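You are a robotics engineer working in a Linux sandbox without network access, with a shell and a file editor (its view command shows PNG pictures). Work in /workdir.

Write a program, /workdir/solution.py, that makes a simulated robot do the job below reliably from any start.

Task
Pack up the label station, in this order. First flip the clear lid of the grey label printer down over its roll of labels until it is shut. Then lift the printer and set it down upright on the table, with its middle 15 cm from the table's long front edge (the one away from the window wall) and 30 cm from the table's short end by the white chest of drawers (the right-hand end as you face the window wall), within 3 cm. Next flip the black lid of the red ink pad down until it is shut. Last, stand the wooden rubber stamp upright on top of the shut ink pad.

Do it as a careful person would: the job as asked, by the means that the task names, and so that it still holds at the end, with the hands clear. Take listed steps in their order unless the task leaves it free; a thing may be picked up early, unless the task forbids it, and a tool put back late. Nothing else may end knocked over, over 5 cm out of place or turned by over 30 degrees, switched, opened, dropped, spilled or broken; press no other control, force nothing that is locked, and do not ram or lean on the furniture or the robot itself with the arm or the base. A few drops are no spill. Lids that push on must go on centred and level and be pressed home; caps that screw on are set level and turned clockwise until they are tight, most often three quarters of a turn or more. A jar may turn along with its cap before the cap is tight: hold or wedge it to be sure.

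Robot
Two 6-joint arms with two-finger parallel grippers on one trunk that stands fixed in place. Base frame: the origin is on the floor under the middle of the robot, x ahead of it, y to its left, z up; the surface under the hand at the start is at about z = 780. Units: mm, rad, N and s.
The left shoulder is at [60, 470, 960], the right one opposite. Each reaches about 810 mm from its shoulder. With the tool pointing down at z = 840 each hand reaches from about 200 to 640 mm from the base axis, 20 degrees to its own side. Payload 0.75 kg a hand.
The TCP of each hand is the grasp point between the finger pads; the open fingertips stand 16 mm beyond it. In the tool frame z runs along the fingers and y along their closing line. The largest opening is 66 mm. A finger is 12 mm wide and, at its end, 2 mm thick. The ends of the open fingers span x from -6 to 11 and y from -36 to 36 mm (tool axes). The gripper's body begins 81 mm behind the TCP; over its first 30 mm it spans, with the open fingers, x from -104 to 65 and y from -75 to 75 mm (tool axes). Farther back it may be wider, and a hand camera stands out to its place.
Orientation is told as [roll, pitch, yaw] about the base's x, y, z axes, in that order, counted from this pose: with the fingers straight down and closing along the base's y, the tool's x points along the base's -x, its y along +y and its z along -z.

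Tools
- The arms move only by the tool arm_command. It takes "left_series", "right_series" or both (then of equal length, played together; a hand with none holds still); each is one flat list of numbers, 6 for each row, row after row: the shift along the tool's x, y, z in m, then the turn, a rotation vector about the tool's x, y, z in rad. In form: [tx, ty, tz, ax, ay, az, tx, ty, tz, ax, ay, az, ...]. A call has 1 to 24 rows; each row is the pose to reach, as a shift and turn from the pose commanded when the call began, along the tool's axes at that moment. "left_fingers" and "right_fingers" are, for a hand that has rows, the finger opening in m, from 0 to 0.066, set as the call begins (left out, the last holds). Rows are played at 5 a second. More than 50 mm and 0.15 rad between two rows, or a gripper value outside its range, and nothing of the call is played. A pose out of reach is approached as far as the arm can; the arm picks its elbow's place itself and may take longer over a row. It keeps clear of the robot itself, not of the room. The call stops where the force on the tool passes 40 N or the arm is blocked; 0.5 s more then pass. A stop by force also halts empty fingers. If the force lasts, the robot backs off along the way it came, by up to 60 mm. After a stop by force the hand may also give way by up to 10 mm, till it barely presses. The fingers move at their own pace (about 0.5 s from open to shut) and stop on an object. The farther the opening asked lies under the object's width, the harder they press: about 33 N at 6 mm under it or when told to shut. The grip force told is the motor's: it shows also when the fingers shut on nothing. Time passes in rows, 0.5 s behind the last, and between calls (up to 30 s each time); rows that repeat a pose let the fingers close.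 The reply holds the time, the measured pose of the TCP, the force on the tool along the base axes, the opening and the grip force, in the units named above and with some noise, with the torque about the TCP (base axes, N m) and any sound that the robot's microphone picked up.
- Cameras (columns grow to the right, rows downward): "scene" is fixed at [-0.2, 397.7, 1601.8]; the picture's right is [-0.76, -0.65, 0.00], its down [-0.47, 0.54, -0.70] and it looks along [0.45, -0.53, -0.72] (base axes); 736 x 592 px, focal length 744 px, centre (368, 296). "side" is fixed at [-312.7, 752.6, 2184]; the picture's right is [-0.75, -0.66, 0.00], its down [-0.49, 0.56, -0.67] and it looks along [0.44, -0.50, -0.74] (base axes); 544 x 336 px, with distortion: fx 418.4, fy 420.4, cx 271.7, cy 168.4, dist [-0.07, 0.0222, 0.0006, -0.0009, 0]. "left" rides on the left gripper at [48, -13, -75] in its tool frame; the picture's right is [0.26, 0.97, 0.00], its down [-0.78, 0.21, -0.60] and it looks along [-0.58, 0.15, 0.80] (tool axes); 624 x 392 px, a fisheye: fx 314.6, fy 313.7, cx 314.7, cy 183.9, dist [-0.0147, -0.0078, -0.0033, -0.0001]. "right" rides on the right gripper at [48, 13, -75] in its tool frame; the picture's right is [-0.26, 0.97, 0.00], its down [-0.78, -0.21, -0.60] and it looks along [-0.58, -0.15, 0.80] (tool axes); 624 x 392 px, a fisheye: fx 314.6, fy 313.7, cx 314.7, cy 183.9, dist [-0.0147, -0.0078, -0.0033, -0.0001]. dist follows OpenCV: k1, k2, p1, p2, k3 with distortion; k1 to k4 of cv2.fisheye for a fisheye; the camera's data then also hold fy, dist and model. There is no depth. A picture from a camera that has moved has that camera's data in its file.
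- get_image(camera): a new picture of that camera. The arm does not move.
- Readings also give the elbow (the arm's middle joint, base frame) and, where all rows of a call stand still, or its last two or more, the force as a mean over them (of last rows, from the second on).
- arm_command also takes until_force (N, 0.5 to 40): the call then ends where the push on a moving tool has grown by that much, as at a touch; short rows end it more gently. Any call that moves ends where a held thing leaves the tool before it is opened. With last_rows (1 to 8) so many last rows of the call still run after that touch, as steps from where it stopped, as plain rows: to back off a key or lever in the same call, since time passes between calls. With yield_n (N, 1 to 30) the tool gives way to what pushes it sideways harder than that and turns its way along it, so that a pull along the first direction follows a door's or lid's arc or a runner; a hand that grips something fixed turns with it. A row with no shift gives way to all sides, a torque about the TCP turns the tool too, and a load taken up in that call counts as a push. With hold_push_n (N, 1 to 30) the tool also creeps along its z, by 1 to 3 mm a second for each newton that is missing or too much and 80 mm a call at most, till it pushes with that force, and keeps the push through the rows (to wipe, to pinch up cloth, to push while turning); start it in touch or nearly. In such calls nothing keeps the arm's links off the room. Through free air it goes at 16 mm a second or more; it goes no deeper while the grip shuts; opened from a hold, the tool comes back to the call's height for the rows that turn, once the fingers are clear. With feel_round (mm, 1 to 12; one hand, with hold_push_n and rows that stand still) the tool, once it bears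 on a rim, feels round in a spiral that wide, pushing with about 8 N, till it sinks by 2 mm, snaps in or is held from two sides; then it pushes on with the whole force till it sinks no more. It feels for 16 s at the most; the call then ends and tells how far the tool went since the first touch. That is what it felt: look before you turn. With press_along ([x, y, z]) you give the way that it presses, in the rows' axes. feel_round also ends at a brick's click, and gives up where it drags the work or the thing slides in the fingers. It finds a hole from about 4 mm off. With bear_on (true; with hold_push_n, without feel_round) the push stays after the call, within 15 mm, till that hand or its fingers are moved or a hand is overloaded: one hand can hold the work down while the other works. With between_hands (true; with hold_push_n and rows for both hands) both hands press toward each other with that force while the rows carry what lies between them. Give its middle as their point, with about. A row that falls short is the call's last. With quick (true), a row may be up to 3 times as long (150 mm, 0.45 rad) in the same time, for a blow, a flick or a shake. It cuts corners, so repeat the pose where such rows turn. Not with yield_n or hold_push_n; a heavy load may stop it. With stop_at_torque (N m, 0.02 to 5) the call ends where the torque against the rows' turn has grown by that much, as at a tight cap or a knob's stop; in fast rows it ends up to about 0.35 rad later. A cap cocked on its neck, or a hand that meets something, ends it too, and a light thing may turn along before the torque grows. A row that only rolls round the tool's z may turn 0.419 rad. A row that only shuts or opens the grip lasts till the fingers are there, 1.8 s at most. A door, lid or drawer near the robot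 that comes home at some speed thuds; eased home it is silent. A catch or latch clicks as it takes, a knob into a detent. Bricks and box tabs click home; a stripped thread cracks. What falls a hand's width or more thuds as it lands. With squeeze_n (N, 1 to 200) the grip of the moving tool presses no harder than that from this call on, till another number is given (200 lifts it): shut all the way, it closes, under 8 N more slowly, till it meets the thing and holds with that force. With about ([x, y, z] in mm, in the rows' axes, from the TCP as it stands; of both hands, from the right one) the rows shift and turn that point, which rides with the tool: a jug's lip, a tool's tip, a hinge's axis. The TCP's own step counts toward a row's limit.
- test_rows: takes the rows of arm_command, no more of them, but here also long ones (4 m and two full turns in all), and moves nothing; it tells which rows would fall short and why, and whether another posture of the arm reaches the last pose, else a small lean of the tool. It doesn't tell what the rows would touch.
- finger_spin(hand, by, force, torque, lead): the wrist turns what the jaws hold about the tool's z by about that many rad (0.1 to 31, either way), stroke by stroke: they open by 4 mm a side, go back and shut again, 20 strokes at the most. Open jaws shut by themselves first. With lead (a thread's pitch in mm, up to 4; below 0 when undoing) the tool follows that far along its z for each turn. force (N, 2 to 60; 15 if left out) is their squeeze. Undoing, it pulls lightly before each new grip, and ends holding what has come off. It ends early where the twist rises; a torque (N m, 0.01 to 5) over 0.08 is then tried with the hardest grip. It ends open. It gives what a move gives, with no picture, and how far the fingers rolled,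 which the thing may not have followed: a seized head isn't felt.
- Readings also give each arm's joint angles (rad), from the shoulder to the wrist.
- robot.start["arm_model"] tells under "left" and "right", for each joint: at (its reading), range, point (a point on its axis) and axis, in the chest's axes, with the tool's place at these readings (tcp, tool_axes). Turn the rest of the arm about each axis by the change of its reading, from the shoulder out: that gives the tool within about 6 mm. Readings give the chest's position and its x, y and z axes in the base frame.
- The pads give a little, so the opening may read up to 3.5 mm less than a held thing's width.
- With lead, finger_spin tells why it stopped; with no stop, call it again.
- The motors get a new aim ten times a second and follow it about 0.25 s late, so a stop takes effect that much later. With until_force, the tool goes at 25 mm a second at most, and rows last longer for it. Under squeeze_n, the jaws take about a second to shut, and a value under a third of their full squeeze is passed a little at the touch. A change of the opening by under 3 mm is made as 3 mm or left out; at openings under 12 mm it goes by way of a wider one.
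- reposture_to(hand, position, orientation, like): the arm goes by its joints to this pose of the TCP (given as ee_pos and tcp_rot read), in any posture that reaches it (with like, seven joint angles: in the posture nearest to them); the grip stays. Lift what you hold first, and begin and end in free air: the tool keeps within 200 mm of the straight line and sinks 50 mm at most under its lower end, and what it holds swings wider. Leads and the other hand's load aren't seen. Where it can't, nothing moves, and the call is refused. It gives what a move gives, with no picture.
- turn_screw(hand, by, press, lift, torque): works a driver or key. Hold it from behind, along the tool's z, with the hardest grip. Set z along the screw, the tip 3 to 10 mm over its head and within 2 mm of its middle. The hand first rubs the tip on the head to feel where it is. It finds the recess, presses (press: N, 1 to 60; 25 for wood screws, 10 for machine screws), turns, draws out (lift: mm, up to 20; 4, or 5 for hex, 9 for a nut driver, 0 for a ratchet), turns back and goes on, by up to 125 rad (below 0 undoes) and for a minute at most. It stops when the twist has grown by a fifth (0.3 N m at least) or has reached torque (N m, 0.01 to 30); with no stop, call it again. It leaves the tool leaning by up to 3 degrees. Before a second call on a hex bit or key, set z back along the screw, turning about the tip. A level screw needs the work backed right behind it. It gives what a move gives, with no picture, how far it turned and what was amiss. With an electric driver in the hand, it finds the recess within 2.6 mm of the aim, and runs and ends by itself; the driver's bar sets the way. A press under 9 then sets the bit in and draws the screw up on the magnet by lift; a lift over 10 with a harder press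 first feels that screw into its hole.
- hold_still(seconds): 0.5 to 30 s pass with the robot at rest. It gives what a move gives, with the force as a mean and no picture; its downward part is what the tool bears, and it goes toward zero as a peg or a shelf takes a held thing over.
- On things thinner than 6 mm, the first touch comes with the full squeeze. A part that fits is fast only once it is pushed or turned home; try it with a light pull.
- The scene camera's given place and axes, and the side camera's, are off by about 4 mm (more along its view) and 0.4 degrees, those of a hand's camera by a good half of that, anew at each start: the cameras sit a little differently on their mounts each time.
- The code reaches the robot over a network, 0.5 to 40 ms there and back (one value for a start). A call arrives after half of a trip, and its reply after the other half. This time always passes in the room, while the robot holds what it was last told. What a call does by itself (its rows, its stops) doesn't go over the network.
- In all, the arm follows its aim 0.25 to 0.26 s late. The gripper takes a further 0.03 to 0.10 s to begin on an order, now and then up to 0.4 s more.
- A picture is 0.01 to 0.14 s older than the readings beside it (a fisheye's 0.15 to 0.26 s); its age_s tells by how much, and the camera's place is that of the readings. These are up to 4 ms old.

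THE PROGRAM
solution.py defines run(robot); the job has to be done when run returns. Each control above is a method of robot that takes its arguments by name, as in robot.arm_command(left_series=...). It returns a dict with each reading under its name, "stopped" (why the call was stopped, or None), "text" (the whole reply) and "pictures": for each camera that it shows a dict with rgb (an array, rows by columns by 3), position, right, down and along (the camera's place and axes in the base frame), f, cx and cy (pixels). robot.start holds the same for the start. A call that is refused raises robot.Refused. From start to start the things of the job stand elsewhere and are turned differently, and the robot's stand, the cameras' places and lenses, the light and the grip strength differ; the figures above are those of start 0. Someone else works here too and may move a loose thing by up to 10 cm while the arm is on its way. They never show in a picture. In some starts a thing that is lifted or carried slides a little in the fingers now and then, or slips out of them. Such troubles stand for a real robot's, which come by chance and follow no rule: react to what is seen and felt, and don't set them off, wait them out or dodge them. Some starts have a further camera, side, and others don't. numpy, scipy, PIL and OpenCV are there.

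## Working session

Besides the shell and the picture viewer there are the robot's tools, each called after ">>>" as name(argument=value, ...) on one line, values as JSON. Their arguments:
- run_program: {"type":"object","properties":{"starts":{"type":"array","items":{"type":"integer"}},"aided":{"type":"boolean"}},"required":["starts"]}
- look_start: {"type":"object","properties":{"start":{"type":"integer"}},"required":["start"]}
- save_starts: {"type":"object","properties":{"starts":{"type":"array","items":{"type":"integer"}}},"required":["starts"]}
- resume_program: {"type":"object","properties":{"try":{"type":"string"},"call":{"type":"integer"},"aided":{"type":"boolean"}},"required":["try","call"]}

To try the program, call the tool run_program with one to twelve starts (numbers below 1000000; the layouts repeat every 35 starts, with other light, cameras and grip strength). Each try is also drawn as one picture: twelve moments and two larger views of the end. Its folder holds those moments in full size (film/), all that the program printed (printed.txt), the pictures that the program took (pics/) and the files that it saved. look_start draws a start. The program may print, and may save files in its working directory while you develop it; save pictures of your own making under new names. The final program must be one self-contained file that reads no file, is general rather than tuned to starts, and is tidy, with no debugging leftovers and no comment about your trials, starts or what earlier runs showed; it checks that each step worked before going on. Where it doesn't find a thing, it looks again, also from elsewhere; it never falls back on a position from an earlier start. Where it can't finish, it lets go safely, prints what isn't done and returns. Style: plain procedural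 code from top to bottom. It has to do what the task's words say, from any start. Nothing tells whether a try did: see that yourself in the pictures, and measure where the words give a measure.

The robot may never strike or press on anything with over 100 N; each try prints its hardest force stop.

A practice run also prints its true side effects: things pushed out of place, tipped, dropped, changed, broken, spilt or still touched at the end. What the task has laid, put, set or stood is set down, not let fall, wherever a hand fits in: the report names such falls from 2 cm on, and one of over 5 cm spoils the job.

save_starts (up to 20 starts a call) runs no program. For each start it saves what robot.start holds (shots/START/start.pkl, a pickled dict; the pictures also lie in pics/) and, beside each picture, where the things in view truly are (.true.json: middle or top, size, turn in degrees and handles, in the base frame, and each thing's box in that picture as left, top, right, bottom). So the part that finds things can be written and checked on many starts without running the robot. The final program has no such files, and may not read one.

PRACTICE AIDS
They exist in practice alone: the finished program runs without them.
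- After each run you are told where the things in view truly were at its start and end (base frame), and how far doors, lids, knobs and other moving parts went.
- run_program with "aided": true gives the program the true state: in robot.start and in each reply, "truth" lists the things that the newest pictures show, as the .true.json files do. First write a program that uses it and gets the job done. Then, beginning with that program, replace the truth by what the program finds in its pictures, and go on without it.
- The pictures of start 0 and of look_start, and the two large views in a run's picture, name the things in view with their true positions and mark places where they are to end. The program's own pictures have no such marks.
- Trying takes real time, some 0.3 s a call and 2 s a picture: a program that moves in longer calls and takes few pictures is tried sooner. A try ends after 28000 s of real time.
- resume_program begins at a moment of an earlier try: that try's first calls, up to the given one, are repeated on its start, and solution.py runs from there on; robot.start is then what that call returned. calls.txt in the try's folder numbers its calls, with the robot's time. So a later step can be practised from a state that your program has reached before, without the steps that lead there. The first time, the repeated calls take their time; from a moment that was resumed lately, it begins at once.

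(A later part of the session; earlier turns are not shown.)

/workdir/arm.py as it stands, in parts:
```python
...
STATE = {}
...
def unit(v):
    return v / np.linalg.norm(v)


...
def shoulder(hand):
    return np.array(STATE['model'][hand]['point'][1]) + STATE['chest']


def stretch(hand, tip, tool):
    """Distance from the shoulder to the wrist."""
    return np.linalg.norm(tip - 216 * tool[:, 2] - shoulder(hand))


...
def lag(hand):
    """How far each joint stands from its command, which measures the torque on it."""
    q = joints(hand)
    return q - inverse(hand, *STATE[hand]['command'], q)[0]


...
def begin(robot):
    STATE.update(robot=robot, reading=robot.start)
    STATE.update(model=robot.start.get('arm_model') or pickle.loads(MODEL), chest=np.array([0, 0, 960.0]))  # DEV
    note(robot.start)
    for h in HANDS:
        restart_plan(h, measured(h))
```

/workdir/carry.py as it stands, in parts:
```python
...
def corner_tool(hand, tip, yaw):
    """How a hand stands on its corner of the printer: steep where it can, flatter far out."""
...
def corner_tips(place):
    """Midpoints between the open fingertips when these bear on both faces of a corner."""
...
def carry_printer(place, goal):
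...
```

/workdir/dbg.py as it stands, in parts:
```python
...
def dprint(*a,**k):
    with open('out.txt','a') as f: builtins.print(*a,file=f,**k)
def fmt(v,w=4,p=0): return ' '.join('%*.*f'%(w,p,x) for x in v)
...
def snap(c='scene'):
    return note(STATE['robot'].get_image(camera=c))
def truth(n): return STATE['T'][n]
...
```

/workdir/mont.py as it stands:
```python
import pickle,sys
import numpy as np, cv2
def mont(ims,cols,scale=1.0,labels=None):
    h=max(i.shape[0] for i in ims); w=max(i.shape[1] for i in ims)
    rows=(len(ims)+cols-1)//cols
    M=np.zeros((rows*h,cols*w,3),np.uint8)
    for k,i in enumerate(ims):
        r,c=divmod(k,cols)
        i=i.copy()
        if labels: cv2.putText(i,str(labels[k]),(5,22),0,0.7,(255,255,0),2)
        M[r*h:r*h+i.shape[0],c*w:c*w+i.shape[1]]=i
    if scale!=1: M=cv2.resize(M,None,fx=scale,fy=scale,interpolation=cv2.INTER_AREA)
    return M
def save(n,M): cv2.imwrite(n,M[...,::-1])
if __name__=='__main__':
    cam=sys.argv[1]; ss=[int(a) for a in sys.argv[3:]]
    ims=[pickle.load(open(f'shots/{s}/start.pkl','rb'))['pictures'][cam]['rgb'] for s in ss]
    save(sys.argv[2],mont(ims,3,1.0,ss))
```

```bash
cd /workdir; ls; cat mk2.sh; cat dbg.py; cat arm.py
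```

```text
an.py
an2.py
an3.py
arm.py
carry.py
crop.py
ctl.py
dbg.py
dev.py
e1.py
e10.py
e11.py
e12.py
e13.py
e2.py
e3.py
e4.py
e5.py
e6.py
e7.py
e8.py
e9.py
kin.py
lay.py
lid.py
mk.sh
mk2.sh
mont.py
o.sh
pics
plot.py
pm.py
runs
shots
solution.py
start0
t1.py
t2.py
tab.py
v
#!/bin/bash
python3 - "$@" <<'P'
import pickle,sys
m=pickle.load(open('/workdir/shots/0/start.pkl','rb'))['arm_model']
s='MODEL=%r\n'%pickle.dumps(m)+open('/workdir/dbg.py').read()+open('/workdir/arm.py').read()
for f in sys.argv[1:]: s+=open(f).read()
open('/workdir/solution.py','w').write(s)
P
import pickle, builtins
import numpy as np
np.set_printoptions(precision=1,suppress=True,linewidth=200)
def dprint(*a,**k):
    with open('out.txt','a') as f: builtins.print(*a,file=f,**k)
def fmt(v,w=4,p=0): return ' '.join('%*.*f'%(w,p,x) for x in v)
def dev_reply(r):
    extra=[l for l in r['text'].split('\n') if not l.startswith(('left_','right_','time','chest','left joints','right joints','truth','stops so far'))]
    if extra: dprint('  >>',[l[:150] for l in extra])
def snap(c='scene'):
    return note(STATE['robot'].get_image(camera=c))
def truth(n): return STATE['T'][n]
def b3(tag='',pic=True):
    o='%-6s'%tag
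    for h in HANDS:
        o+=' %s z%4.0f d%3.0f e%s |F|%2.0f lag%s;'%(h[0].upper(),measured(h)[0][2],stretch(h,*measured(h)),fmt(-shortfall(h),3),np.linalg.norm(STATE['reading'][h+'_ft_force']),fmt(1000*lag(h)[[1,2]],3))
    o+=' f '+fmt(squeeze_force(),3)
    if pic:
        snap(); t=truth('label printer'); o+=' P %s yaw %d tilt %d z %d'%(fmt(t['centre']),t['yaw'],t['tilt'],t['foot_top_z'][0])
    dprint(o)
import numpy as np
import cv2
from scipy.spatial.transform import Rotation

HANDS = ('left', 'right')
TABLE_Z = 780.0
UP = np.array([0.0, 0.0, 1.0])

# ---------------------------------------------------------------- arm kinematics

JOINTS = [0, 1, 3, 4, 5, 6]
TOOL_DOWN = np.diag([-1.0, 1.0, -1.0])
TIP = 16.0
STIFFNESS = np.array([150.0, 140.0, 240.0, 75.0, 80.0, 60.0])
STATE = {}


def turn(vector):
    return Rotation.from_rotvec(vector).as_matrix()


def turn_between(a, b):
    return Rotation.from_matrix(b @ a.T).as_rotvec()


def yaw_turn(degrees):
    return turn([0, 0, np.radians(degrees)])


def heading(degrees):
    return yaw_turn(degrees)[:, 0]


def azimuth(v):
    return np.degrees(np.arctan2(v[1], v[0]))


def unit(v):
    return v / np.linalg.norm(v)


def aim(az, pitch, closing=None):
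    """Tool axes: fingers toward az and pitched down; seen from above they close along `closing`."""
    z = heading(az) * np.cos(np.radians(pitch)) - UP * np.sin(np.radians(pitch))
    y = heading(az + 90)
    if closing is not None:
        c = heading(closing)
        c = unit(c - UP * (c @ z) / z[2])
        y = c if c @ y > 0 else -c
    return np.c_[np.cross(y, z), y, z]


def forward(hand, q):
    """Fingertip point, tool axes, Jacobian at the fingertips and a point on each joint's axis."""
    m = STATE['model'][hand]
    R, t = np.eye(3), STATE['chest']
    points, axes = [], []
    for i, angle in zip(JOINTS, q):
        a, p = unit(np.array(m['axis'][i])), np.array(m['point'][i])
        points.append(R @ p + t)
        axes.append(R @ a)
        step = turn(a * (angle - m['at'][i]))
        t = t + R @ (p - step @ p)
        R = R @ step
    tool = R @ np.array(m['tool_axes']).T
    u, _, vt = np.linalg.svd(tool)
    tool = u @ vt
    tip = R @ np.array(m['tcp']) + t + TIP * tool[:, 2]
    points, axes = np.array(points), np.array(axes)
    return tip, tool, np.vstack([np.cross(axes, tip - points).T / 1000, axes.T]), points


def inverse(hand, tip, tool, q):
    """Joint angles near q for a pose, and how many mm they miss it by."""
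    low, high = np.array(STATE['model'][hand]['range'])[JOINTS].T
    weight = np.array([1, 1, 1, 0.3, 0.3, 0.3])
    for _ in range(80):
        p, R, J, _ = forward(hand, q)
        miss = np.r_[(tip - p) / 1000, turn_between(R, tool)] * weight
        if np.abs(miss).max() < 2e-5:
            break
        J = J * weight[:, None]
        d = np.linalg.solve(J.T @ J + 1e-5 * np.eye(6), J.T @ miss)
        q = np.clip(q + d * min(1, 0.2 / np.abs(d).max()), low, high)
    return q, 1000 * np.linalg.norm(miss)


def shoulder(hand):
    return np.array(STATE['model'][hand]['point'][1]) + STATE['chest']


def stretch(hand, tip, tool):
    """Distance from the shoulder to the wrist."""
    return np.linalg.norm(tip - 216 * tool[:, 2] - shoulder(hand))


def posture(hand, tip, tool):
    """The elbow-up joint angles for a pose that keep the wrist farthest from its limits."""
    out = tip - 216 * tool[:, 2] - shoulder(hand)
    _, _, J, points = forward(hand, np.array([0, 0.6, 1.3, 0, 1.0, 0]))
    waist = np.radians(azimuth(out) - azimuth(points[4] - shoulder(hand))) * np.sign(J[5, 0])
    tries = [inverse(hand, tip, tool, np.array([waist, 0.6, 1.3, roll, 1.0, spin]))
             for roll in (-1.0, 1.0) for spin in (-1.8, 0.0, 1.8)]
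    return min(tries, key=lambda t: t[1] + abs(t[0][3]) + 0.3 * abs(t[0][5]) + 5 * (t[0][4] < 0))


# ---------------------------------------------------------------- moving the soft arms

def note(reply):
    if 'time' in reply:
        STATE['reading'] = reply
    if 'truth' in reply:  # DEV
        for t in reply['truth']: STATE.setdefault('T', {})[t['name']] = t  # DEV
    return reply


def joints(hand):
    return np.array(STATE['reading'][hand + '_joint angles'])[JOINTS]


def measured(hand):
    r = STATE['reading']
    tool = Rotation.from_euler('xyz', r[hand + '_tcp_rot']).as_matrix() @ TOOL_DOWN
    return np.array(r[hand + '_ee_pos']) + TIP * tool[:, 2], tool


def planned(hand):
    return forward(hand, STATE[hand]['q'])[:2]


def lag(hand):
    """How far each joint stands from its command, which measures the torque on it."""
    q = joints(hand)
    return q - inverse(hand, *STATE[hand]['command'], q)[0]


def restart_plan(hand, command):
    STATE[hand] = dict(command=command, q=joints(hand), way=np.zeros(6), load=np.zeros(3), trim=np.zeros(6))


def between(a, b, step, swing=0.13):
    """Poses from a (left out) to b, at most step mm and swing rad apart."""
    w = turn_between(a[1], b[1])
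    n = max(1, int(np.ceil(max(np.linalg.norm(b[0] - a[0]) / step, np.linalg.norm(w) / swing))))
    return [(a[0] + (b[0] - a[0]) * k / n, turn(w * k / n) @ a[1]) for k in range(1, n + 1)]


def play(rows, fingers=None, **options):
    """Send commanded fingertip poses for one or both hands; returns why they were stopped, if so."""
    count = max(len(r) for r in rows.values())
    rows = {h: r + r[-1:] * (count - len(r)) for h, r in rows.items()}
    STATE['heard'] = ''
    for first in range(0, count, 24):
        call = dict(options)
        for h, r in rows.items():
            p, R = STATE[h]['command']
            tcp = p - TIP * R[:, 2]
            call[h + '_series'] = [float(v) for t, T in r[first:first + 24] for v in np.r_[
                R.T @ (t - TIP * T[:, 2] - tcp) / 1000, Rotation.from_matrix(R.T @ T).as_rotvec()]]
            if fingers and h in fingers:
                call[h + '_fingers'] = fingers[h] / 1000
        reply = note(STATE['robot'].arm_command(**call))
        STATE['heard'] += ' '.join(line for line in reply['text'].split('\n') if line.startswith('heard'))
        dev_reply(reply)  # DEV
        if reply['stopped'] or 'out of reach' in reply['text']:
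            for h in rows:
                restart_plan(h, measured(h))
            return reply['stopped'] or 'out of reach'
        for h, r in rows.items():
            STATE[h]['command'] = r[first:first + 24][-1]
    return None


def command_for(hand, q, load, way):
    """The pose to command so that the joints come to rest at q despite sag, load and friction."""
    _, tool, J, points = forward(hand, q)
    lever = np.linalg.norm((points[4] + 100 * tool[:, 2] - points[0])[:2])
    sag = np.array([0, 5.8e-5 * lever - 0.005, 0.0058, 0, 0, 0])
    friction = np.array([0.001, 3.7e-5 * lever, 0.0072, 0.002, 0.003, 0.003])
    return forward(hand, q - J[:3].T @ load / STIFFNESS - sag + friction * way - STATE[hand]['trim'])[:2]


def plan_rows(hand, poses, load, step, by_turns):
    arm = STATE[hand]
    line = [planned(hand)]
    for pose in poses:
        line += between(line[-1], pose, step)
    commands, first_load = [], arm['load']
    for k, pose in enumerate(line[1:], 1):
        before, q = arm['q'], inverse(hand, *pose, arm['q'])[0]
        way = np.clip(arm['way'] + (q - before) / 0.001, -1, 1)
        arm.update(q=q, way=way, load=first_load + (load - first_load) * k / (len(line) - 1))
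        if by_turns:
            # Near full stretch the friction of shoulder and elbow together reads as a large
            # force, so the two are driven one after the other.
            half = np.where(np.arange(6) == 1, before, q)
            elbow_way, shoulder_way = way.copy(), way.copy()
            if way[1] * way[2] < 0:
                elbow_way[1], shoulder_way[2] = 0.2 * way[2], 0.6 * way[1]
            commands += [command_for(hand, half, arm['load'], elbow_way)] * 2
            commands += [command_for(hand, q, arm['load'], shoulder_way)] * 2
        else:
            commands.append(command_for(hand, q, arm['load'], way))
    rows = [arm['command']]
    for c in commands:
        rows += between(rows[-1], c, 45, 0.145)
    return rows[1:]


def move(paths, step=40, loads=None, fingers=None, hold=0, by_turns=False, **options):
    """Take the fingertips through lists of poses; loads are the forces expected on the hands."""
    rows = {h: plan_rows(h, poses, np.array((loads or {}).get(h, (0, 0, 0)), float), step, by_turns)
            for h, poses in paths.items()}
    return play({h: r + r[-1:] * hold for h, r in rows.items()}, fingers, **options)


def correct(hand, miss, gain):
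    """Learn from how far the fingertips stopped short of their plan."""
    _, tool, J, _ = forward(hand, joints(hand))
    J = J * np.array([1, 1, 1, 0.15, 0.15, 0.15])[:, None]
    miss = np.r_[miss / 1000, 0.15 * turn_between(tool, planned(hand)[1])]
    STATE[hand]['trim'] -= gain * np.linalg.solve(J.T @ J + 1e-4 * np.eye(6), J.T @ miss)


def shortfall(hand):
    return planned(hand)[0] - measured(hand)[0]


def swing_to(hand, tip, tool):
    """A move by the joints through free air, into a posture of our choice."""
    q = posture(hand, tip, tool)[0]
    like = np.zeros(7)
    like[JOINTS] = q
    note(STATE['robot'].reposture_to(
        hand=hand, position=(tip - TIP * tool[:, 2]).tolist(), like=like.tolist(),
        orientation=Rotation.from_matrix(tool @ TOOL_DOWN).as_euler('xyz').tolist()))
    restart_plan(hand, (tip, tool))


def begin(robot):
    STATE.update(robot=robot, reading=robot.start)
    STATE.update(model=robot.start.get('arm_model') or pickle.loads(MODEL), chest=np.array([0, 0, 960.0]))  # DEV
    note(robot.start)
    for h in HANDS:
        restart_plan(h, measured(h))
```

```bash
cd /workdir; cat carry.py; cat t1.py; cat o.sh; cat lay.py; cat pm.py
```

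```text
# ---------------------------------------------------------------- the printer

# Printer frame: origin on the table under its middle, x from the label tray to the lid's hinge.
HINGE = np.array([110.0, 0.0, 63.0])
CORNER = {'left': np.array([-81.0, 65.0, 58.0]), 'right': np.array([109.0, -65.0, 28.0])}
OPENING = {'left': 38.0, 'right': 50.0}
OUTWARD = {'left': -1, 'right': 1}
SQUEEZE = 13.0
HALF_WEIGHT = 4.5
LIFT = {'left': 42.0, 'right': 35.0}


def on_table(place, point):
    """A point given in a thing's own frame, for its place (x, y, yaw)."""
    return np.array([place[0], place[1], TABLE_Z]) + yaw_turn(place[2]) @ point


def shut_printer_lid(place):
    R = yaw_turn(place[2])
    at = lambda *offset: on_table(place, HINGE + offset)
    sweep, press = aim(68 + place[2], 42), aim(50 + place[2], 55)
    swing_to('right', at(40, -150, 170), sweep)
    arc = [at(88 * -np.cos(a) + 40 * np.sin(a), -35, 88 * np.sin(a) + 40 * np.cos(a) + 5)
           for a in np.radians([100, 85, 70, 55, 40, 25, 10])]
    move({'right': [(at(90, -100, 80), sweep), (at(90, -35, 80), sweep)]}, fingers={'right': 0})
    move({'right': [(p, sweep) for p in arc] + [(at(-88, -15, 52), press)]}, step=15)
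    move({'right': [(at(-88, -15, 36), press)]}, step=6, loads={'right': (0, 0, 15)}, hold=2)
    clicked = 'click' in STATE['heard']
    move({'right': [(at(-88, -15, 70), press), (at(-88, -110, 130), press)]})
    return clicked


def corner_tool(hand, tip, yaw):
    """How a hand stands on its corner of the printer: steep where it can, flatter far out."""
    if hand == 'left':
        tools = [aim(azimuth(tip - shoulder(hand)) + 21, pitch, 45 + yaw) for pitch in np.arange(54, 17, -0.25)]
    else:
        tools = [aim(az + yaw, 40, 22 + yaw) for az in np.arange(110, 99, -0.25)]
    return next((t for t in tools if stretch(hand, tip, t) < 530), tools[-1])


def corner_tips(place):
    """Midpoints between the open fingertips when these bear on both faces of a corner."""
    tips = {}
    for h, closing in (('left', 45), ('right', 22)):
        inward = heading(closing)[:2] * [-1, 1] * OUTWARD[h] * OPENING[h] / 2
        tips[h] = on_table(place, CORNER[h] + np.r_[inward, 0])
    return tips


def squeeze_force():
    """The level force on the right hand, from how far it twists the two waists."""
    rows = [OUTWARD[h] * forward(h, joints(h))[2][:2, 0] for h in HANDS]
    return np.linalg.solve(rows, [STIFFNESS[0] * lag(h)[0] for h in HANDS])


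def level_line(tips):
    return unit((tips['right'] - tips['left']) * [1, 1, 0])


def hold_step(hold, tips, yaw, squeeze, weight):
    """Move both hands one small step while they press toward each other; tells if they still hold."""
    line = level_line(tips)
    poses = {h: [(tips[h], corner_tool(h, tips[h], yaw))] for h in HANDS}
    loads = {h: OUTWARD[h] * line * (squeeze + hold['extra']) - weight * UP for h in HANDS}
    if move(poses, step=50, loads=loads, by_turns=True):
        return False
    miss = {h: shortfall(h) for h in HANDS}
    common = (miss['left'] + miss['right']) @ line / 2
    for h in HANDS:
        correct(h, miss[h] + line * (common - miss[h] @ line), 0.5)
    hold['felt'] = squeeze_force() @ line[:2]
    hold['extra'] += 0.6 * (squeeze - hold['felt'])
    return (miss['right'] - miss['left']) @ line < 25


def carry_printer(place, goal):
    tips = corner_tips(place)
    line = level_line(tips)
    off = lambda h, out, up: tips[h] + OUTWARD[h] * out * line + up * UP
    tools = {h: corner_tool(h, tips[h], place[2]) for h in HANDS}
    for h in HANDS:
        swing_to(h, off(h, 25, 150), tools[h])
    move({h: [(off(h, 25, 120), tools[h])] for h in HANDS}, fingers={h: 0 for h in HANDS}, hold=2)
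    move({h: [(off(h, 25, 40), tools[h])] for h in HANDS}, fingers=OPENING)
    move({h: [(off(h, 22, 0), tools[h]), (off(h, 10, 0), tools[h])] for h in HANDS}, step=12)
    b3('free')  # DEV
    hold = dict(extra=0.0)
    for squeeze in (2, 5, 9, SQUEEZE, SQUEEZE):
        ok = hold_step(hold, {h: off(h, 4, 0) for h in HANDS}, place[2], squeeze, 0)
        b3('sq', squeeze == SQUEEZE)  # DEV
        if not ok:
            return False
    tips = {h: off(h, 4, 0) for h in HANDS}
    start = np.array([place[0], place[1], 0])

    def carried(share, left, right):
        p = place + share * (goal - place)
        height = {'left': left, 'right': right}
        return {h: np.r_[p[:2], 0] + yaw_turn(p[2] - place[2]) @ (tips[h] - start) + height[h] * UP for h in HANDS}, p[2]
    length = max(np.linalg.norm(carried(1, 0, 0)[0][h] - carried(0, 0, 0)[0][h]) for h in HANDS)
    for left, right in ((3, 0), (8, 0), (14, 3), (20, 9), (26, 15), (32, 22), (38, 28)):
        ok = hold_step(hold, *carried(0, left, right), SQUEEZE, HALF_WEIGHT)
        b3('up', left in (14, 26, 38))  # DEV
        if not ok:
            return False
    share = 0
    k = 0  # DEV
    while share < 1:
        far = max(stretch(h, *planned(h)) for h in HANDS) > 540
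        share = min(1, share + (3.5 if far else 7) / length)
        if not hold_step(hold, *carried(share, 38, 28), SQUEEZE, HALF_WEIGHT):
            return False
        k += 1  # DEV
        if k % 3 == 0: b3('%.2f' % share, k % 6 == 0)  # DEV
    for left, right, weight in ((30, 21, 1), (22, 14, 1), (14, 7, 1), (7, 2, 0.5), (0, -2, 0), (-3, -3, 0)):
        if not hold_step(hold, *carried(1, left, right), SQUEEZE, weight * HALF_WEIGHT):
            return False
        b3('down', left <= 14)  # DEV
    tips = {h: measured(h)[0] for h in HANDS}
    line = level_line(tips)
    tools = {h: planned(h)[1] for h in HANDS}
    move({h: [(off(h, 6, 0), tools[h])] for h in HANDS}, by_turns=True)
    move({h: [(off(h, 25, 5), tools[h]), (off(h, 45, 110), tools[h])] for h in HANDS}, step=20)
    b3('off')  # DEV
    return True
def tplace():
    snap(); t=truth('label printer'); return np.array([*t['centre'][:2],t['yaw']+90.])
def run(robot):
    begin(robot)
    swing_to('left',np.array([330,330,1040.]),aim(-30,80))
    dprint('click',shut_printer_lid(tplace()))
    place=tplace(); tb=truth('sorting table')['top']; g=np.array([tb[0]-276-7,tb[1]-508,0.])
    for yaw,short in [(0,0),(-5,0),(-10,0),(-15,0),(-18,0),(-18,5),(-18,10),(-18,15),(-18,20),(-18,30),(-18,40)]:
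        goal=g+np.r_[short*unit((shoulder('left')-g)[:2]),yaw]
        t=corner_tips(goal)['left']; d=stretch('left',t,corner_tool('left',t,yaw))
        if d<(545 if yaw>-18 else 572): break
    dprint('goal',g,goal,d)
    carry_printer(place,goal); dprint(tplace(),truth('printer lid')['now'])
#!/bin/bash
d=$(ls -d runs/* | tail -1); [ -n "$1" ] && d=$(ls -d runs/$(printf %03d $1)_*)
echo $d; grep -v "ik short" $d/out.txt | cut -c1-${2:-220}
import json,glob,numpy as np
def truth(s):
    T={}
    for f in sorted(glob.glob(f'shots/{s}/pics/*.true.json')):
        for t in json.load(open(f))['things']: T.setdefault(t['name'],t)
    return T
if __name__=='__main__':
  for s in range(35):
    T=truth(s); tb=T['sorting table']['top']; g=np.array([tb[0]-276,tb[1]-508])
    p=np.array(T['label printer']['centre'][:2]); pad=T['ink pad']; st=T.get('rubber stamp',{})
    c=p+[14,65]
    print('%2d pr %4d %4d goal %d %d move %3d D0 %d Dg %d | pad rel contact %4d %4d yaw %4d abs %d %d| stamp %s %s'%(s,*p,*g,np.linalg.norm(g-p),np.hypot(*(c-[60,470])),np.hypot(*(g+[14,65]-[60,470])),*(np.array(pad['centre'][:2])-c),pad['yaw'],*pad['centre'][:2],st.get('centre',[0,0])[:2],st.get('yaw')))
import sys,glob,cv2,numpy as np
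from mont import *
# pm.py run pattern out cols scale [x0 y0 x1 y1] [idx]
d=glob.glob(f'runs/{int(sys.argv[1]):03d}_*')[0]
fs=sorted(glob.glob(f'{d}/{sys.argv[2]}'))
cols=int(sys.argv[3]); sc=float(sys.argv[4])
box=[int(a) for a in sys.argv[5].split(',')] if len(sys.argv)>5 and sys.argv[5]!='-' else None
if len(sys.argv)>6: fs=[fs[int(i)] for i in sys.argv[6].split(',')]
ims=[cv2.imread(f)[...,::-1] for f in fs]
if box: ims=[i[box[1]:box[3],box[0]:box[2]] for i in ims]
ims=[cv2.resize((255*(i/255.)**0.75).astype(np.uint8),None,fx=sc,fy=sc,interpolation=cv2.INTER_AREA if sc<1 else cv2.INTER_CUBIC) for i in ims]
save('v/a.png',mont(ims,cols,1,[f.split('/')[-1][:-4] for f in fs]))
```

View /workdir/start0/pics/000_scene.png

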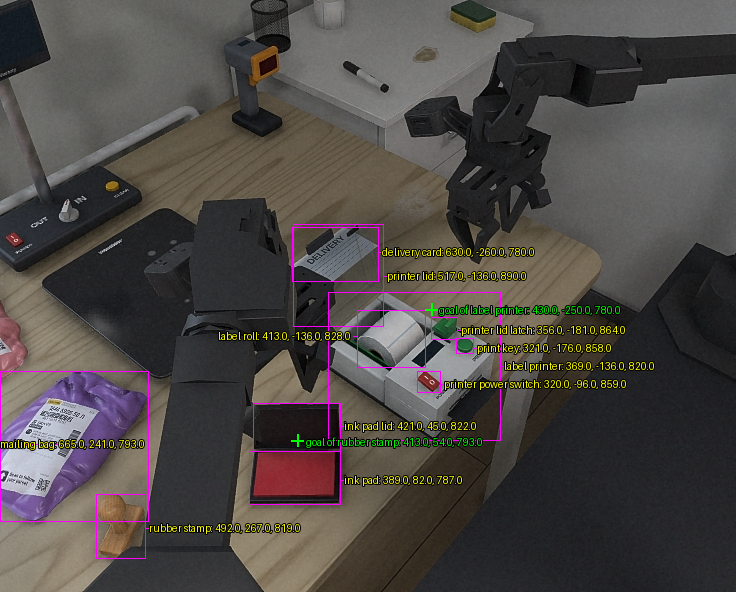

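```bash
cd /workdir; python3 lay.py; ./o.sh 25 | tail -30; ls runs runs/025*; cat runs/025*/calls.txt | tail -12 | cut -c1-250
```

```text
 0 pr  369 -136 goal 430 -250 move 129 D0 630 Dg 759 | pad rel contact    6  153 yaw -139 abs 389 82| stamp [492.0, 267.0] 118.0
 1 pr  434  -67 goal 430 -250 move 183 D0 611 Dg 759 | pad rel contact  -65  119 yaw   31 abs 383 117| stamp [522.0, 164.0] -88.0
 2 pr  411  -88 goal 380 -200 move 116 D0 613 Dg 691 | pad rel contact -102  210 yaw  -56 abs 323 187| stamp [272.0, 399.0] -124.0
 3 pr  402  -68 goal 430 -200 move 134 D0 592 Dg 716 | pad rel contact  -63  165 yaw  -36 abs 353 162| stamp [427.0, 405.0] 173.0
 4 pr  450 -220 goal 430 -301 move  83 D0 744 Dg 803 | pad rel contact  -50  196 yaw   93 abs 414 41| stamp [519.0, 235.0] -108.0
 5 pr  352   -8 goal 380 -200 move 194 D0 514 Dg 691 | pad rel contact  -90  128 yaw   28 abs 276 185| stamp [286.0, 300.0] -102.0
 6 pr  444  -71 goal 480 -251 move 183 D0 620 Dg 786 | pad rel contact   39   85 yaw  149 abs 497 79| stamp [524.0, 258.0] -112.0
 7 pr  350 -135 goal 380 -301 move 168 D0 619 Dg 781 | pad rel contact   17   83 yaw   65 abs 381 13| stamp [346.0, 360.0] 102.0
 8 pr  430 -139 goal 430 -200 move  61 D0 665 Dg 716 | pad rel contact   -6  283 yaw -128 abs 438 209| stamp [318.0, 245.0] -43.0
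 9 pr  474 -184 goal 430 -200 move  46 D0 728 Dg 716 | pad rel contact   -5  180 yaw    8 abs 483 61| stamp [466.0, 355.0] -162.0
10 pr  453  -96 goal 430 -200 move 106 D0 645 Dg 716 | pad rel contact  -83  198 yaw -158 abs 384 167| stamp [339.0, 363.0] 53.0
11 pr  316  -26 goal 380 -251 move 233 D0 508 Dg 736 | pad rel contact  -35   81 yaw -148 abs 295 120| stamp [287.0, 280.0] 30.0
12 pr  405 -125 goal 430 -251 move 128 D0 640 Dg 760 | pad rel contact  -30  252 yaw   63 abs 389 192| stamp [515.0, 308.0] -153.0
13 pr  317 -125 goal 380 -250 move 139 D0 595 Dg 735 | pad rel contact   76  126 yaw -150 abs 407 66| stamp [283.0, 319.0] -146.0
14 pr  425 -140 goal 380 -300 move 166 D0 663 Dg 780 | pad rel contact  -10  172 yaw -120 abs 429 97| stamp [356.0, 304.0] 111.0
15 pr  369 -114 goal 430 -251 move 149 D0 611 Dg 760 | pad rel contact  -45  201 yaw   22 abs 338 152| stamp [349.0, 375.0] 169.0
16 pr  415  -15 goal 480 -200 move 196 D0 559 Dg 744 | pad rel contact   28  109 yaw -121 abs 457 159| stamp [396.0, 294.0] 51.0
17 pr  432 -120 goal 430 -251 move 131 D0 651 Dg 760 | pad rel contact  -54  145 yaw  -38 abs 392 90| stamp [400.0, 367.0] 68.0
18 pr  458 -188 goal 480 -250 move  65 D0 722 Dg 785 | pad rel contact  -93  207 yaw  -89 abs 379 84| stamp [543.0, 353.0] -40.0
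19 pr  421 -147 goal 430 -250 move 103 D0 667 Dg 759 | pad rel contact    1  175 yaw -100 abs 436 93| stamp [414.0, 391.0] -75.0
20 pr  430 -128 goal 480 -300 move 179 D0 656 Dg 827 | pad rel contact   33  250 yaw  101 abs 477 187| stamp [464.0, 333.0] 74.0
21 pr  354 -124 goal 380 -250 move 128 D0 612 Dg 735 | pad rel contact    6   99 yaw   -7 abs 374 40| stamp [373.0, 358.0] -17.0
22 pr  410 -173 goal 430 -300 move 128 D0 683 Dg 802 | pad rel contact  -55  178 yaw   37 abs 369 70| stamp [319.0, 234.0] -4.0
23 pr  432 -172 goal 430 -300 move 128 D0 694 Dg 802 | pad rel contact   -6  166 yaw  -67 abs 440 59| stamp [460.0, 239.0] 94.0
24 pr  474 -114 goal 430 -200 move  96 D0 672 Dg 716 | pad rel contact  -42  143 yaw  118 abs 446 94| stamp [455.0, 241.0] -106.0
25 pr  446  -93 goal 380 -301 move 218 D0 638 Dg 781 | pad rel contact  -79   96 yaw  166 abs 381 68| stamp [270.0, 193.0] 54.0
26 pr  428 -110 goal 430 -300 move 190 D0 641 Dg 802 | pad rel contact  -74  154 yaw  175 abs 368 109| stamp [498.0, 246.0] -158.0
27 pr  451 -156 goal 430 -251 move  97 D0 691 Dg 760 | pad rel contact  -15  260 yaw   13 abs 450 169| stamp [310.0, 235.0] 102.0
28 pr  385  -97 goal 430 -200 move 112 D0 605 Dg 716 | pad rel contact  106  150 yaw   98 abs 505 118| stamp [358.0, 429.0] -134.0
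29 pr  465  -67 goal 430 -201 move 138 D0 631 Dg 717 | pad rel contact  -19  166 yaw  164 abs 460 164| stamp [329.0, 327.0] -41.0
30 pr  385 -219 goal 380 -250 move  31 D0 710 Dg 735 | pad rel contact  -24  333 yaw   62 abs 375 179| stamp [303.0, 350.0] -145.0
31 pr  311  -46 goal 380 -200 move 168 D0 523 Dg 691 | pad rel contact   33   87 yaw  171 abs 358 106| stamp [332.0, 274.0] 99.0
32 pr  383  -87 goal 430 -301 move 219 D0 596 Dg 803 | pad rel contact   45  140 yaw   12 abs 442 118| stamp [386.0, 233.0] 163.0
33 pr  402 -131 goal 430 -201 move  75 D0 643 Dg 717 | pad rel contact  -55  198 yaw   97 abs 361 132| stamp [352.0, 293.0] -98.0
34 pr  427 -103 goal 380 -301 move 203 D0 635 Dg 781 | pad rel contact  -78  162 yaw -149 abs 363 124| stamp [317.0, 255.0] -93.0
runs/025_start12
  >> ['heard: click', 'stopped in row 5 (right hand): the force on the tool passed its limit at 46 N (the readings are from after the stop); the commanded pose is now the me']
click True
goal [ 423. -251.    0.] [ 423. -251.   -5.] 544.0550537691026
free   L z 838 d488 e -1   1  -0 |F|18 lag  6  14; R z 804 d514 e  1  -1  -4 |F|24 lag 54 -13; f   1  -0 P  405 -125  820 yaw -90 tilt 0 z 780
sq     L z 837 d492 e  2   3  -1 |F|12 lag  5   9; R z 802 d508 e  1  -3  -6 |F|15 lag 50  12; f   1  -3
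sq     L z 840 d494 e  2   0   2 |F|11 lag  8   3; R z 806 d509 e  0  -1  -2 |F|11 lag 50   5; f   3  -5
sq     L z 840 d494 e  1  -2   2 |F| 9 lag 10   7; R z 807 d509 e -1  -0  -1 |F|12 lag 48  -3; f   6  -6
sq     L z 840 d494 e  1  -2   2 |F|15 lag 13  12; R z 807 d509 e -2  -0  -1 |F|21 lag 49  -8; f   9  -9 P  401 -129  820 yaw -88 tilt 0 z 780
sq     L z 840 d495 e  1  -2   2 |F|24 lag 13   8; R z 807 d508 e -2  -0  -1 |F|21 lag 49  -5; f  10  -9 P  401 -129  820 yaw -88 tilt 0 z 780
up     L z 845 d498 e  1  -5   4 |F|18 lag 77   9; R z 807 d507 e -2  -1  -1 |F|20 lag 65  -3; f  11  -9
up     L z 855 d498 e  3  -7   9 |F|21 lag 67   8; R z 810 d507 e -1   0   2 |F|33 lag 62  -3; f  10  -9
up     L z 854 d497 e  2  -3   2 |F|16 lag 69   9; R z 813 d506 e -2   1   2 |F|35 lag 61  -1; f  10  -9 P  401 -128  826 yaw -89 tilt 5 z 779
up     L z 858 d497 e  1  -2  -0 |F|14 lag 68  14; R z 819 d505 e -3   2   2 |F|28 lag 56   4; f  10  -8
  >> ['stopped in row 4 (left hand): the held thing left the tool; the commanded pose is now the measured one']
up     L z 862 d498 e -0  -0  -0 |F| 6 lag -1   1; R z 823 d505 e  0  -0  -0 |F|10 lag -1  -0; f  -0   0 P  398 -122  820 yaw -88 tilt 0 z 780
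[ 398. -122.    2.] -0.0
runs:
003_start0
004_start23
005_start23
006_start23
007_start23
008_start23
009_start23
010_start23
011_start23
012_start23
013_start23
014_start23
015_start23
016_start12
017_start12
017_start23
017_start8
018_start12
019_start12
020_start12
021_start12
022_start12
023_start12
024_start12
025_start12

runs/025_start12:
calls.txt
film
film.png
out.txt
pics
printed.txt
solution.py
18 26.1 s arm_command
19 26.1 s get_image
20 27.4 s arm_command
21 27.4 s get_image
22 28.8 s arm_command
23 30.1 s arm_command
24 31.4 s arm_command
25 31.4 s get_image
26 32.9 s arm_command
27 35.0 s arm_command
28 35.0 s get_image
29 35.1 s get_image
```

```bash
cd /workdir; grep -l between_hands *.py; ls runs/025_start12/pics; python3 pm.py 25 'pics/*scene.png' 3 0.6 - 2,3,4,5 ; ./o.sh 20 | tail -30
```

```text
e4.py
000_left.json
000_left.png
000_right.json
000_right.png
000_scene.json
000_scene.png
000_side.json
000_side.png
002_scene.json
002_scene.png
009_scene.json
009_scene.png
016_scene.json
016_scene.png
022_scene.json
022_scene.png
024_scene.json
024_scene.png
028_scene.json
028_scene.png
031_scene.json
031_scene.png
032_scene.json
032_scene.png
runs/020_start12
free  l tip  314  -62  834 q  1276   616  1618 -1114   476  1529 lag   8   8   6   8  15  -4 F  -6  14   6 w 36 
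free  r tip  508 -196  825 q   188   880  1300  1063  1370 -2166 lag  -4  -1   2  -8   5   4 F   6   0   5 w 50 P tilt 0 z 780 sw,key,roll 859 858 828
N16   l tip  337  -70  834 q  1234   656  1539 -1042   466  1426 lag  24  13  25  17   5  -1 F -17  21   4 w 38 
N16   r tip  492 -187  814 q   211   864  1382  1096  1326 -2189 lag -61  35 -13   3 -29  10 F  33  -6 -10 w 53 P tilt 0 z 780 sw,key,roll 859 858 828
0     l tip  337  -70  834 q  1234   656  1534 -1012   468  1391 lag  24  25  23  19  -1  -5 F -14  16  -0 w 38 
1     l tip  336  -70  834 q  1234   656  1529  -986   475  1360 lag  24  38  22  18  -2  -5 F -12  15  -5 w 38 
1     r tip  491 -186  814 q   213   864  1384  1094  1326 -2187 lag -59  35 -11   1 -29  12 F  31  -7  -8 w 53 P tilt 0 z 780 sw,key,roll 859 858 828
2     l tip  335  -70  833 q  1234   656  1525  -960   480  1328 lag  24  50  23  17  -6  -7 F -11   8  -9 w 38 
3     l tip  334  -69  834 q  1234   654  1517  -925   494  1288 lag  24  60  19  26  -2 -18 F -10   6 -12 w 38 
3     r tip  490 -185  815 q   216   862  1386  1093  1328 -2187 lag -56  33  -9  -0 -27  12 F  29  -5  -8 w 53 P tilt 0 z 780 sw,key,roll 859 858 828
4     l tip  334  -68  834 q  1236   654  1513  -901   503  1260 lag  26  72  21  25  -3 -17 F  -9   5 -16 w 38 
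5     l tip  334  -68  837 q  1236   649  1504  -871   518  1232 lag  26  78  18  30   1 -17 F -11   6 -16 w 38 
5     r tip  488 -184  815 q   218   862  1386  1093  1330 -2187 lag -54  33  -9  -0 -25  12 F  26  -6  -8 w 53 P tilt 0 z 780 sw,key,roll 860 858 828
6     l tip  334  -68  846 q  1236   635  1499  -848   531  1206 lag  26  75  20  30   3 -16 F -11   7 -16 w 38 
7     l tip  335  -70  854 q  1236   625  1489  -824   543  1180 lag  26  76  17  31   4 -15 F -11   6 -14 w 38 
7     r tip  488 -184  815 q   220   860  1388  1093  1330 -2189 lag -52  31  -7  -0 -25  10 F  24  -6  -8 w 53 P tilt 3 z 779 sw,key,roll 868 865 831
8     l tip  335  -71  863 q  1236   611  1478  -803   557  1152 lag  26  72  14  29   6 -17 F -12   7 -15 w 38 
```

View /workdir/v/a.png

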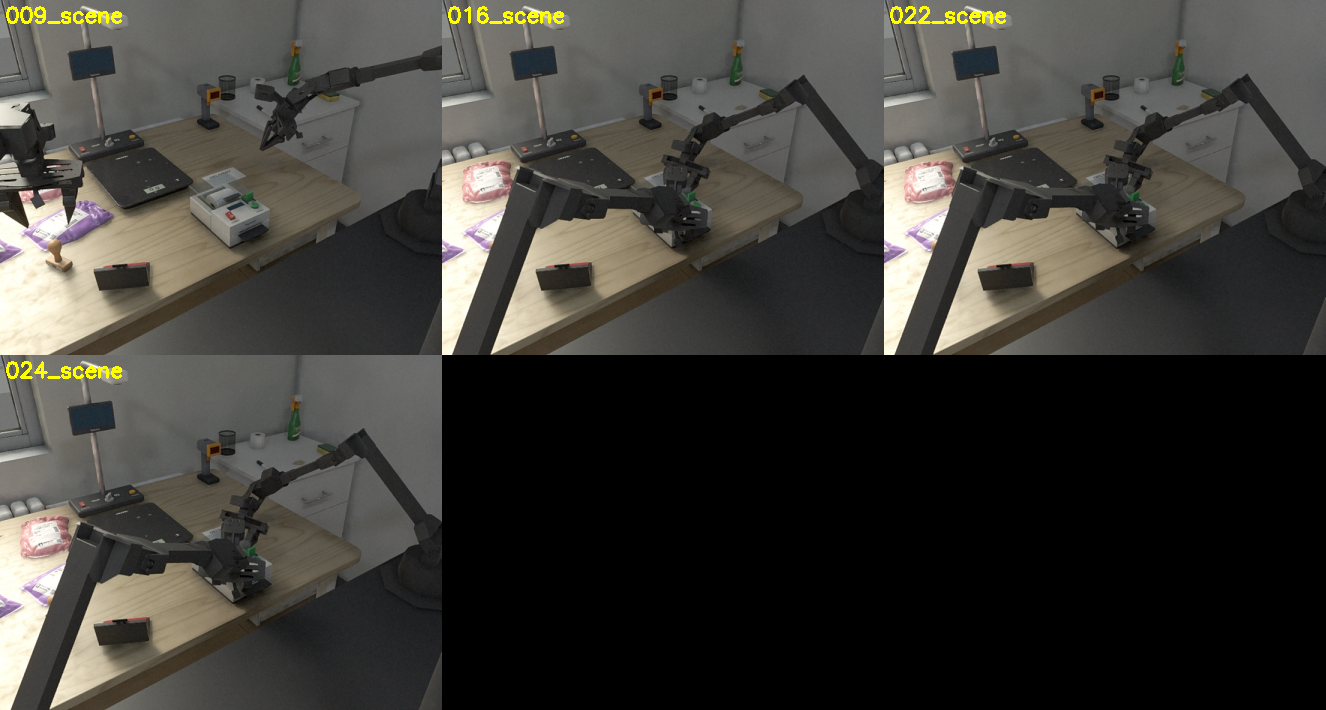

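```bash
cd /workdir; cat e4.py | head -60; python3 - <<'P'
import re
s=open('dbg.py').read()
s=s.replace("""fmt(1000*lag(h)[[1,2]],3))
""","""fmt(1000*lag(h)[[1,2]],3))
        o+=' w%.1f g%.0f;'%(STATE['reading'][h+'_grip_width'],STATE['reading'][h+'_gripper_force'])
""")
open('dbg.py','w').write(s)
P
cat t2.py
```

```text
def run(robot):
    begin(robot); snap('scene')
    c=np.array(S['T']['label printer']['centre'])+[14,0,0]; c[2]=832
    RL=level(-70,45); RR=aim(90,30)
    repo('left',[330,200,1040],aim(-50,70)); repo('right',[400,-350,1000],aim(60,60))
    go2([tip(c+[0,100,150],RL),tip(c+[0,80,10],RL)],[tip(c+[0,-120,110],RR),tip(c+[0,-80,0],RR)],fingers={'left':30,'right':60},hold=3)
    go2([tip(c+[0,66,10],RL)],[tip(c+[0,-66,0],RR)],step=5,hold=3); both('touch')
    snap('scene'); tr('label printer')
    about=list(map(float,RR.T@(c-S['cmd']['right'][0])))
    def sh(d,n,f):
        rows={h:[(S['cmd'][h][0]+np.array(d)*k/n,S['cmd'][h][1]) for k in range(1,n+1)] for h in('left','right')}
        rows={h:v+[v[-1]]*3 for h,v in rows.items()}
        play(rows,hold_push_n=f,between_hands=True,about=about); both(str(d)); snap('scene'); tr('label printer')
    sh([0,0,0],10,15)
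    sh([0,0,50],10,15)
    sh([0,-40,0],10,15)
    sh([0,-40,0],10,15)
    sh([0,-40,0],10,15)
def tplace():
    snap(); t=truth('label printer'); return np.array([*t['centre'][:2],t['yaw']+90.])
def L(tag):
    snap(); t=truth('label printer'); dprint(tag,'tip',fmt(measured('right')[0]),'lag',fmt(1000*lag('right'),3),'F',fmt(STATE['reading']['right_ft_force'],5,1),'P',t['centre'],t['yaw'],t['tilt'])
def run(robot):
    begin(robot)
    p=tplace(); R=aim(90,25)
    swing_to('right',on_table(p,[-97,-90,150]),R)
    move({'right':[(on_table(p,[-97,-80,60]),R)]},fingers={'right':0})
    move({'right':[(on_table(p,[-97,-80,22]),R)]},step=10); L('down')
    for z in range(26,50,6): move({'right':[(on_table(p,[-97,-80,z]),R)]},step=3); L('free')
    move({'right':[(on_table(p,[-97,-80,22]),R)]},step=10); L('down')
    move({'right':[(on_table(p,[-97,-25,22]),R)]},step=10); L('in')
    for z in range(28,80,6): move({'right':[(on_table(p,[-97,-25,z]),R)]},step=3); L('up')
    for z in range(70,20,-10): move({'right':[(on_table(p,[-97,-25,z]),R)]},step=3); L('down')
    move({'right':[(on_table(p,[-97,-90,22]),R),(on_table(p,[-97,-90,50]),R)]},step=10)
    for x in (-35,-5,25):
        p=tplace(); R=aim(90+p[2],35)
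        move({'right':[(on_table(p,[x,-90,40]),R),(on_table(p,[x,-68,35]),R)]},step=20); L('at %d'%x)
        move({'right':[(on_table(p,[x,-40,35]),R)]},step=3); L('pushed')
        move({'right':[(on_table(p,[x,-90,35]),R)]},step=20)
```

```bash
cd /workdir; cat > t3.py <<'P'
def tplace():
    snap(); t=truth('label printer'); return np.array([*t['centre'][:2],t['yaw']+90.])
def run(robot):
    begin(robot)
    place=tplace(); tb=truth('sorting table')['top']; g=np.array([tb[0]-276-7,tb[1]-508,0.])
    for yaw,short in [(0,0),(-5,0),(-10,0),(-15,0),(-18,0),(-18,5),(-18,10),(-18,15),(-18,20),(-18,30),(-18,40)]:
        goal=g+np.r_[short*unit((shoulder('left')-g)[:2]),yaw]
        t=corner_tips(goal)['left']; d=stretch('left',t,corner_tool('left',t,yaw))
        if d<(545 if yaw>-18 else 572): break
    dprint('goal',g,goal,d)
    carry_printer(place,goal); dprint(tplace(),truth('printer lid')['now'])
P
sed -i "s/b3('up', left in (14, 26, 38))/b3('up', True)/" carry.py; ./mk2.sh carry.py t3.py
```

```text
(no output)
```

>>> resume_program(try="016_start12", call=6, aided=true)

```text
start 12: the program ran to its end; ended at 41 s after 32 calls; force stops 1, the hardest at 40 N; side effects: label printer is still touched; picture: runs/026_start12/film.png
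truly, at the start (base frame, mm): printer lid middle [553.0, -125.0, 890.0], turned to 105.0 degrees (shut 0.0, open 105.0); label printer middle [405.0, -125.0, 820.0], turned -90.0 degrees; sorting table top [706.0, 257.0, 780.0], turned -90.0 degrees; ink pad lid middle [345.0, 214.0, 822.0], turned to 100.3 degrees (shut 0.0, open 178.0); rubber stamp middle [515.0, 308.0, 819.0], turned -153.0 degrees; ink pad middle [389.0, 192.0, 787.0], turned 63.0 degrees; printer power switch middle [356.0, -85.0, 859.0], turned to -12.0 degrees (shut -12.0, open 12.0); print key middle [357.0, -165.0, 858.0], slid to -0.0 (shut 0.0, open 3.0); printer lid latch middle [392.0, -170.0, 864.0], slid to -0.0 (shut 0.0, open 6.0); label roll middle [449.0, -125.0, 828.0], turned 0.0 degrees; mailing bag middle [665.0, 241.0, 793.0], turned -164.0 degrees
truly, at the end (base frame, mm): printer lid middle [459.0, -138.0, 868.0], turned to -0.0 degrees (shut 0.0, open 105.0); label printer middle [404.0, -137.0, 819.0], turned -91.0 degrees; sorting table top [706.0, 257.0, 780.0], turned -90.0 degrees; ink pad lid middle [345.0, 214.0, 822.0], turned to 100.3 degrees (shut 0.0, open 178.0); rubber stamp middle [515.0, 308.0, 819.0], turned -153.0 degrees; ink pad middle [389.0, 192.0, 787.0], turned 63.0 degrees; printer power switch middle [356.0, -97.0, 859.0], turned to -12.0 degrees (shut -12.0, open 12.0); label roll middle [463.0, -135.0, 828.0], turned 179.0 degrees; print key middle [356.0, -177.0, 858.0], slid to -0.0 (shut 0.0, open 3.0); printer lid latch middle [391.0, -182.0, 864.0], slid to -0.0 (shut 0.0, open 6.0); delivery card middle [630.0, -260.0, 780.0], turned -90.0 degrees; parcel scale tare button middle [655.0, -101.0, 809.0], slid to -0.0 (shut 0.0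, open 2.0); parcel scale middle [770.0, -20.0, 794.0], turned -90.0 degrees
truly, parts that move: printer lid turns from 0 (shut) to 105 (open) degrees: 105 at the start, -0 to 105 on the way, -0 at the end; ink pad lid turns from 0 (shut) to 178 (open) degrees: 100.3 at the start, 100.3 to 100.3 on the way, 100.3 at the end; printer power switch turns from -12 (shut) to 12 (open) degrees: -12 at the start, -12 to -12 on the way, -12 at the end; print key slides from 0 (shut) to 3 (open) mm: -0 at the start, -0 to -0 on the way, -0 at the end; printer lid latch slides from 0 (shut) to 6 (open) mm: -0 at the start, -0 to -0 on the way, -0 at the end; parcel scale tare button slides from 0 (shut) to 2 (open) mm: -0 at the start, -0 to -0 on the way, -0 at the end
```

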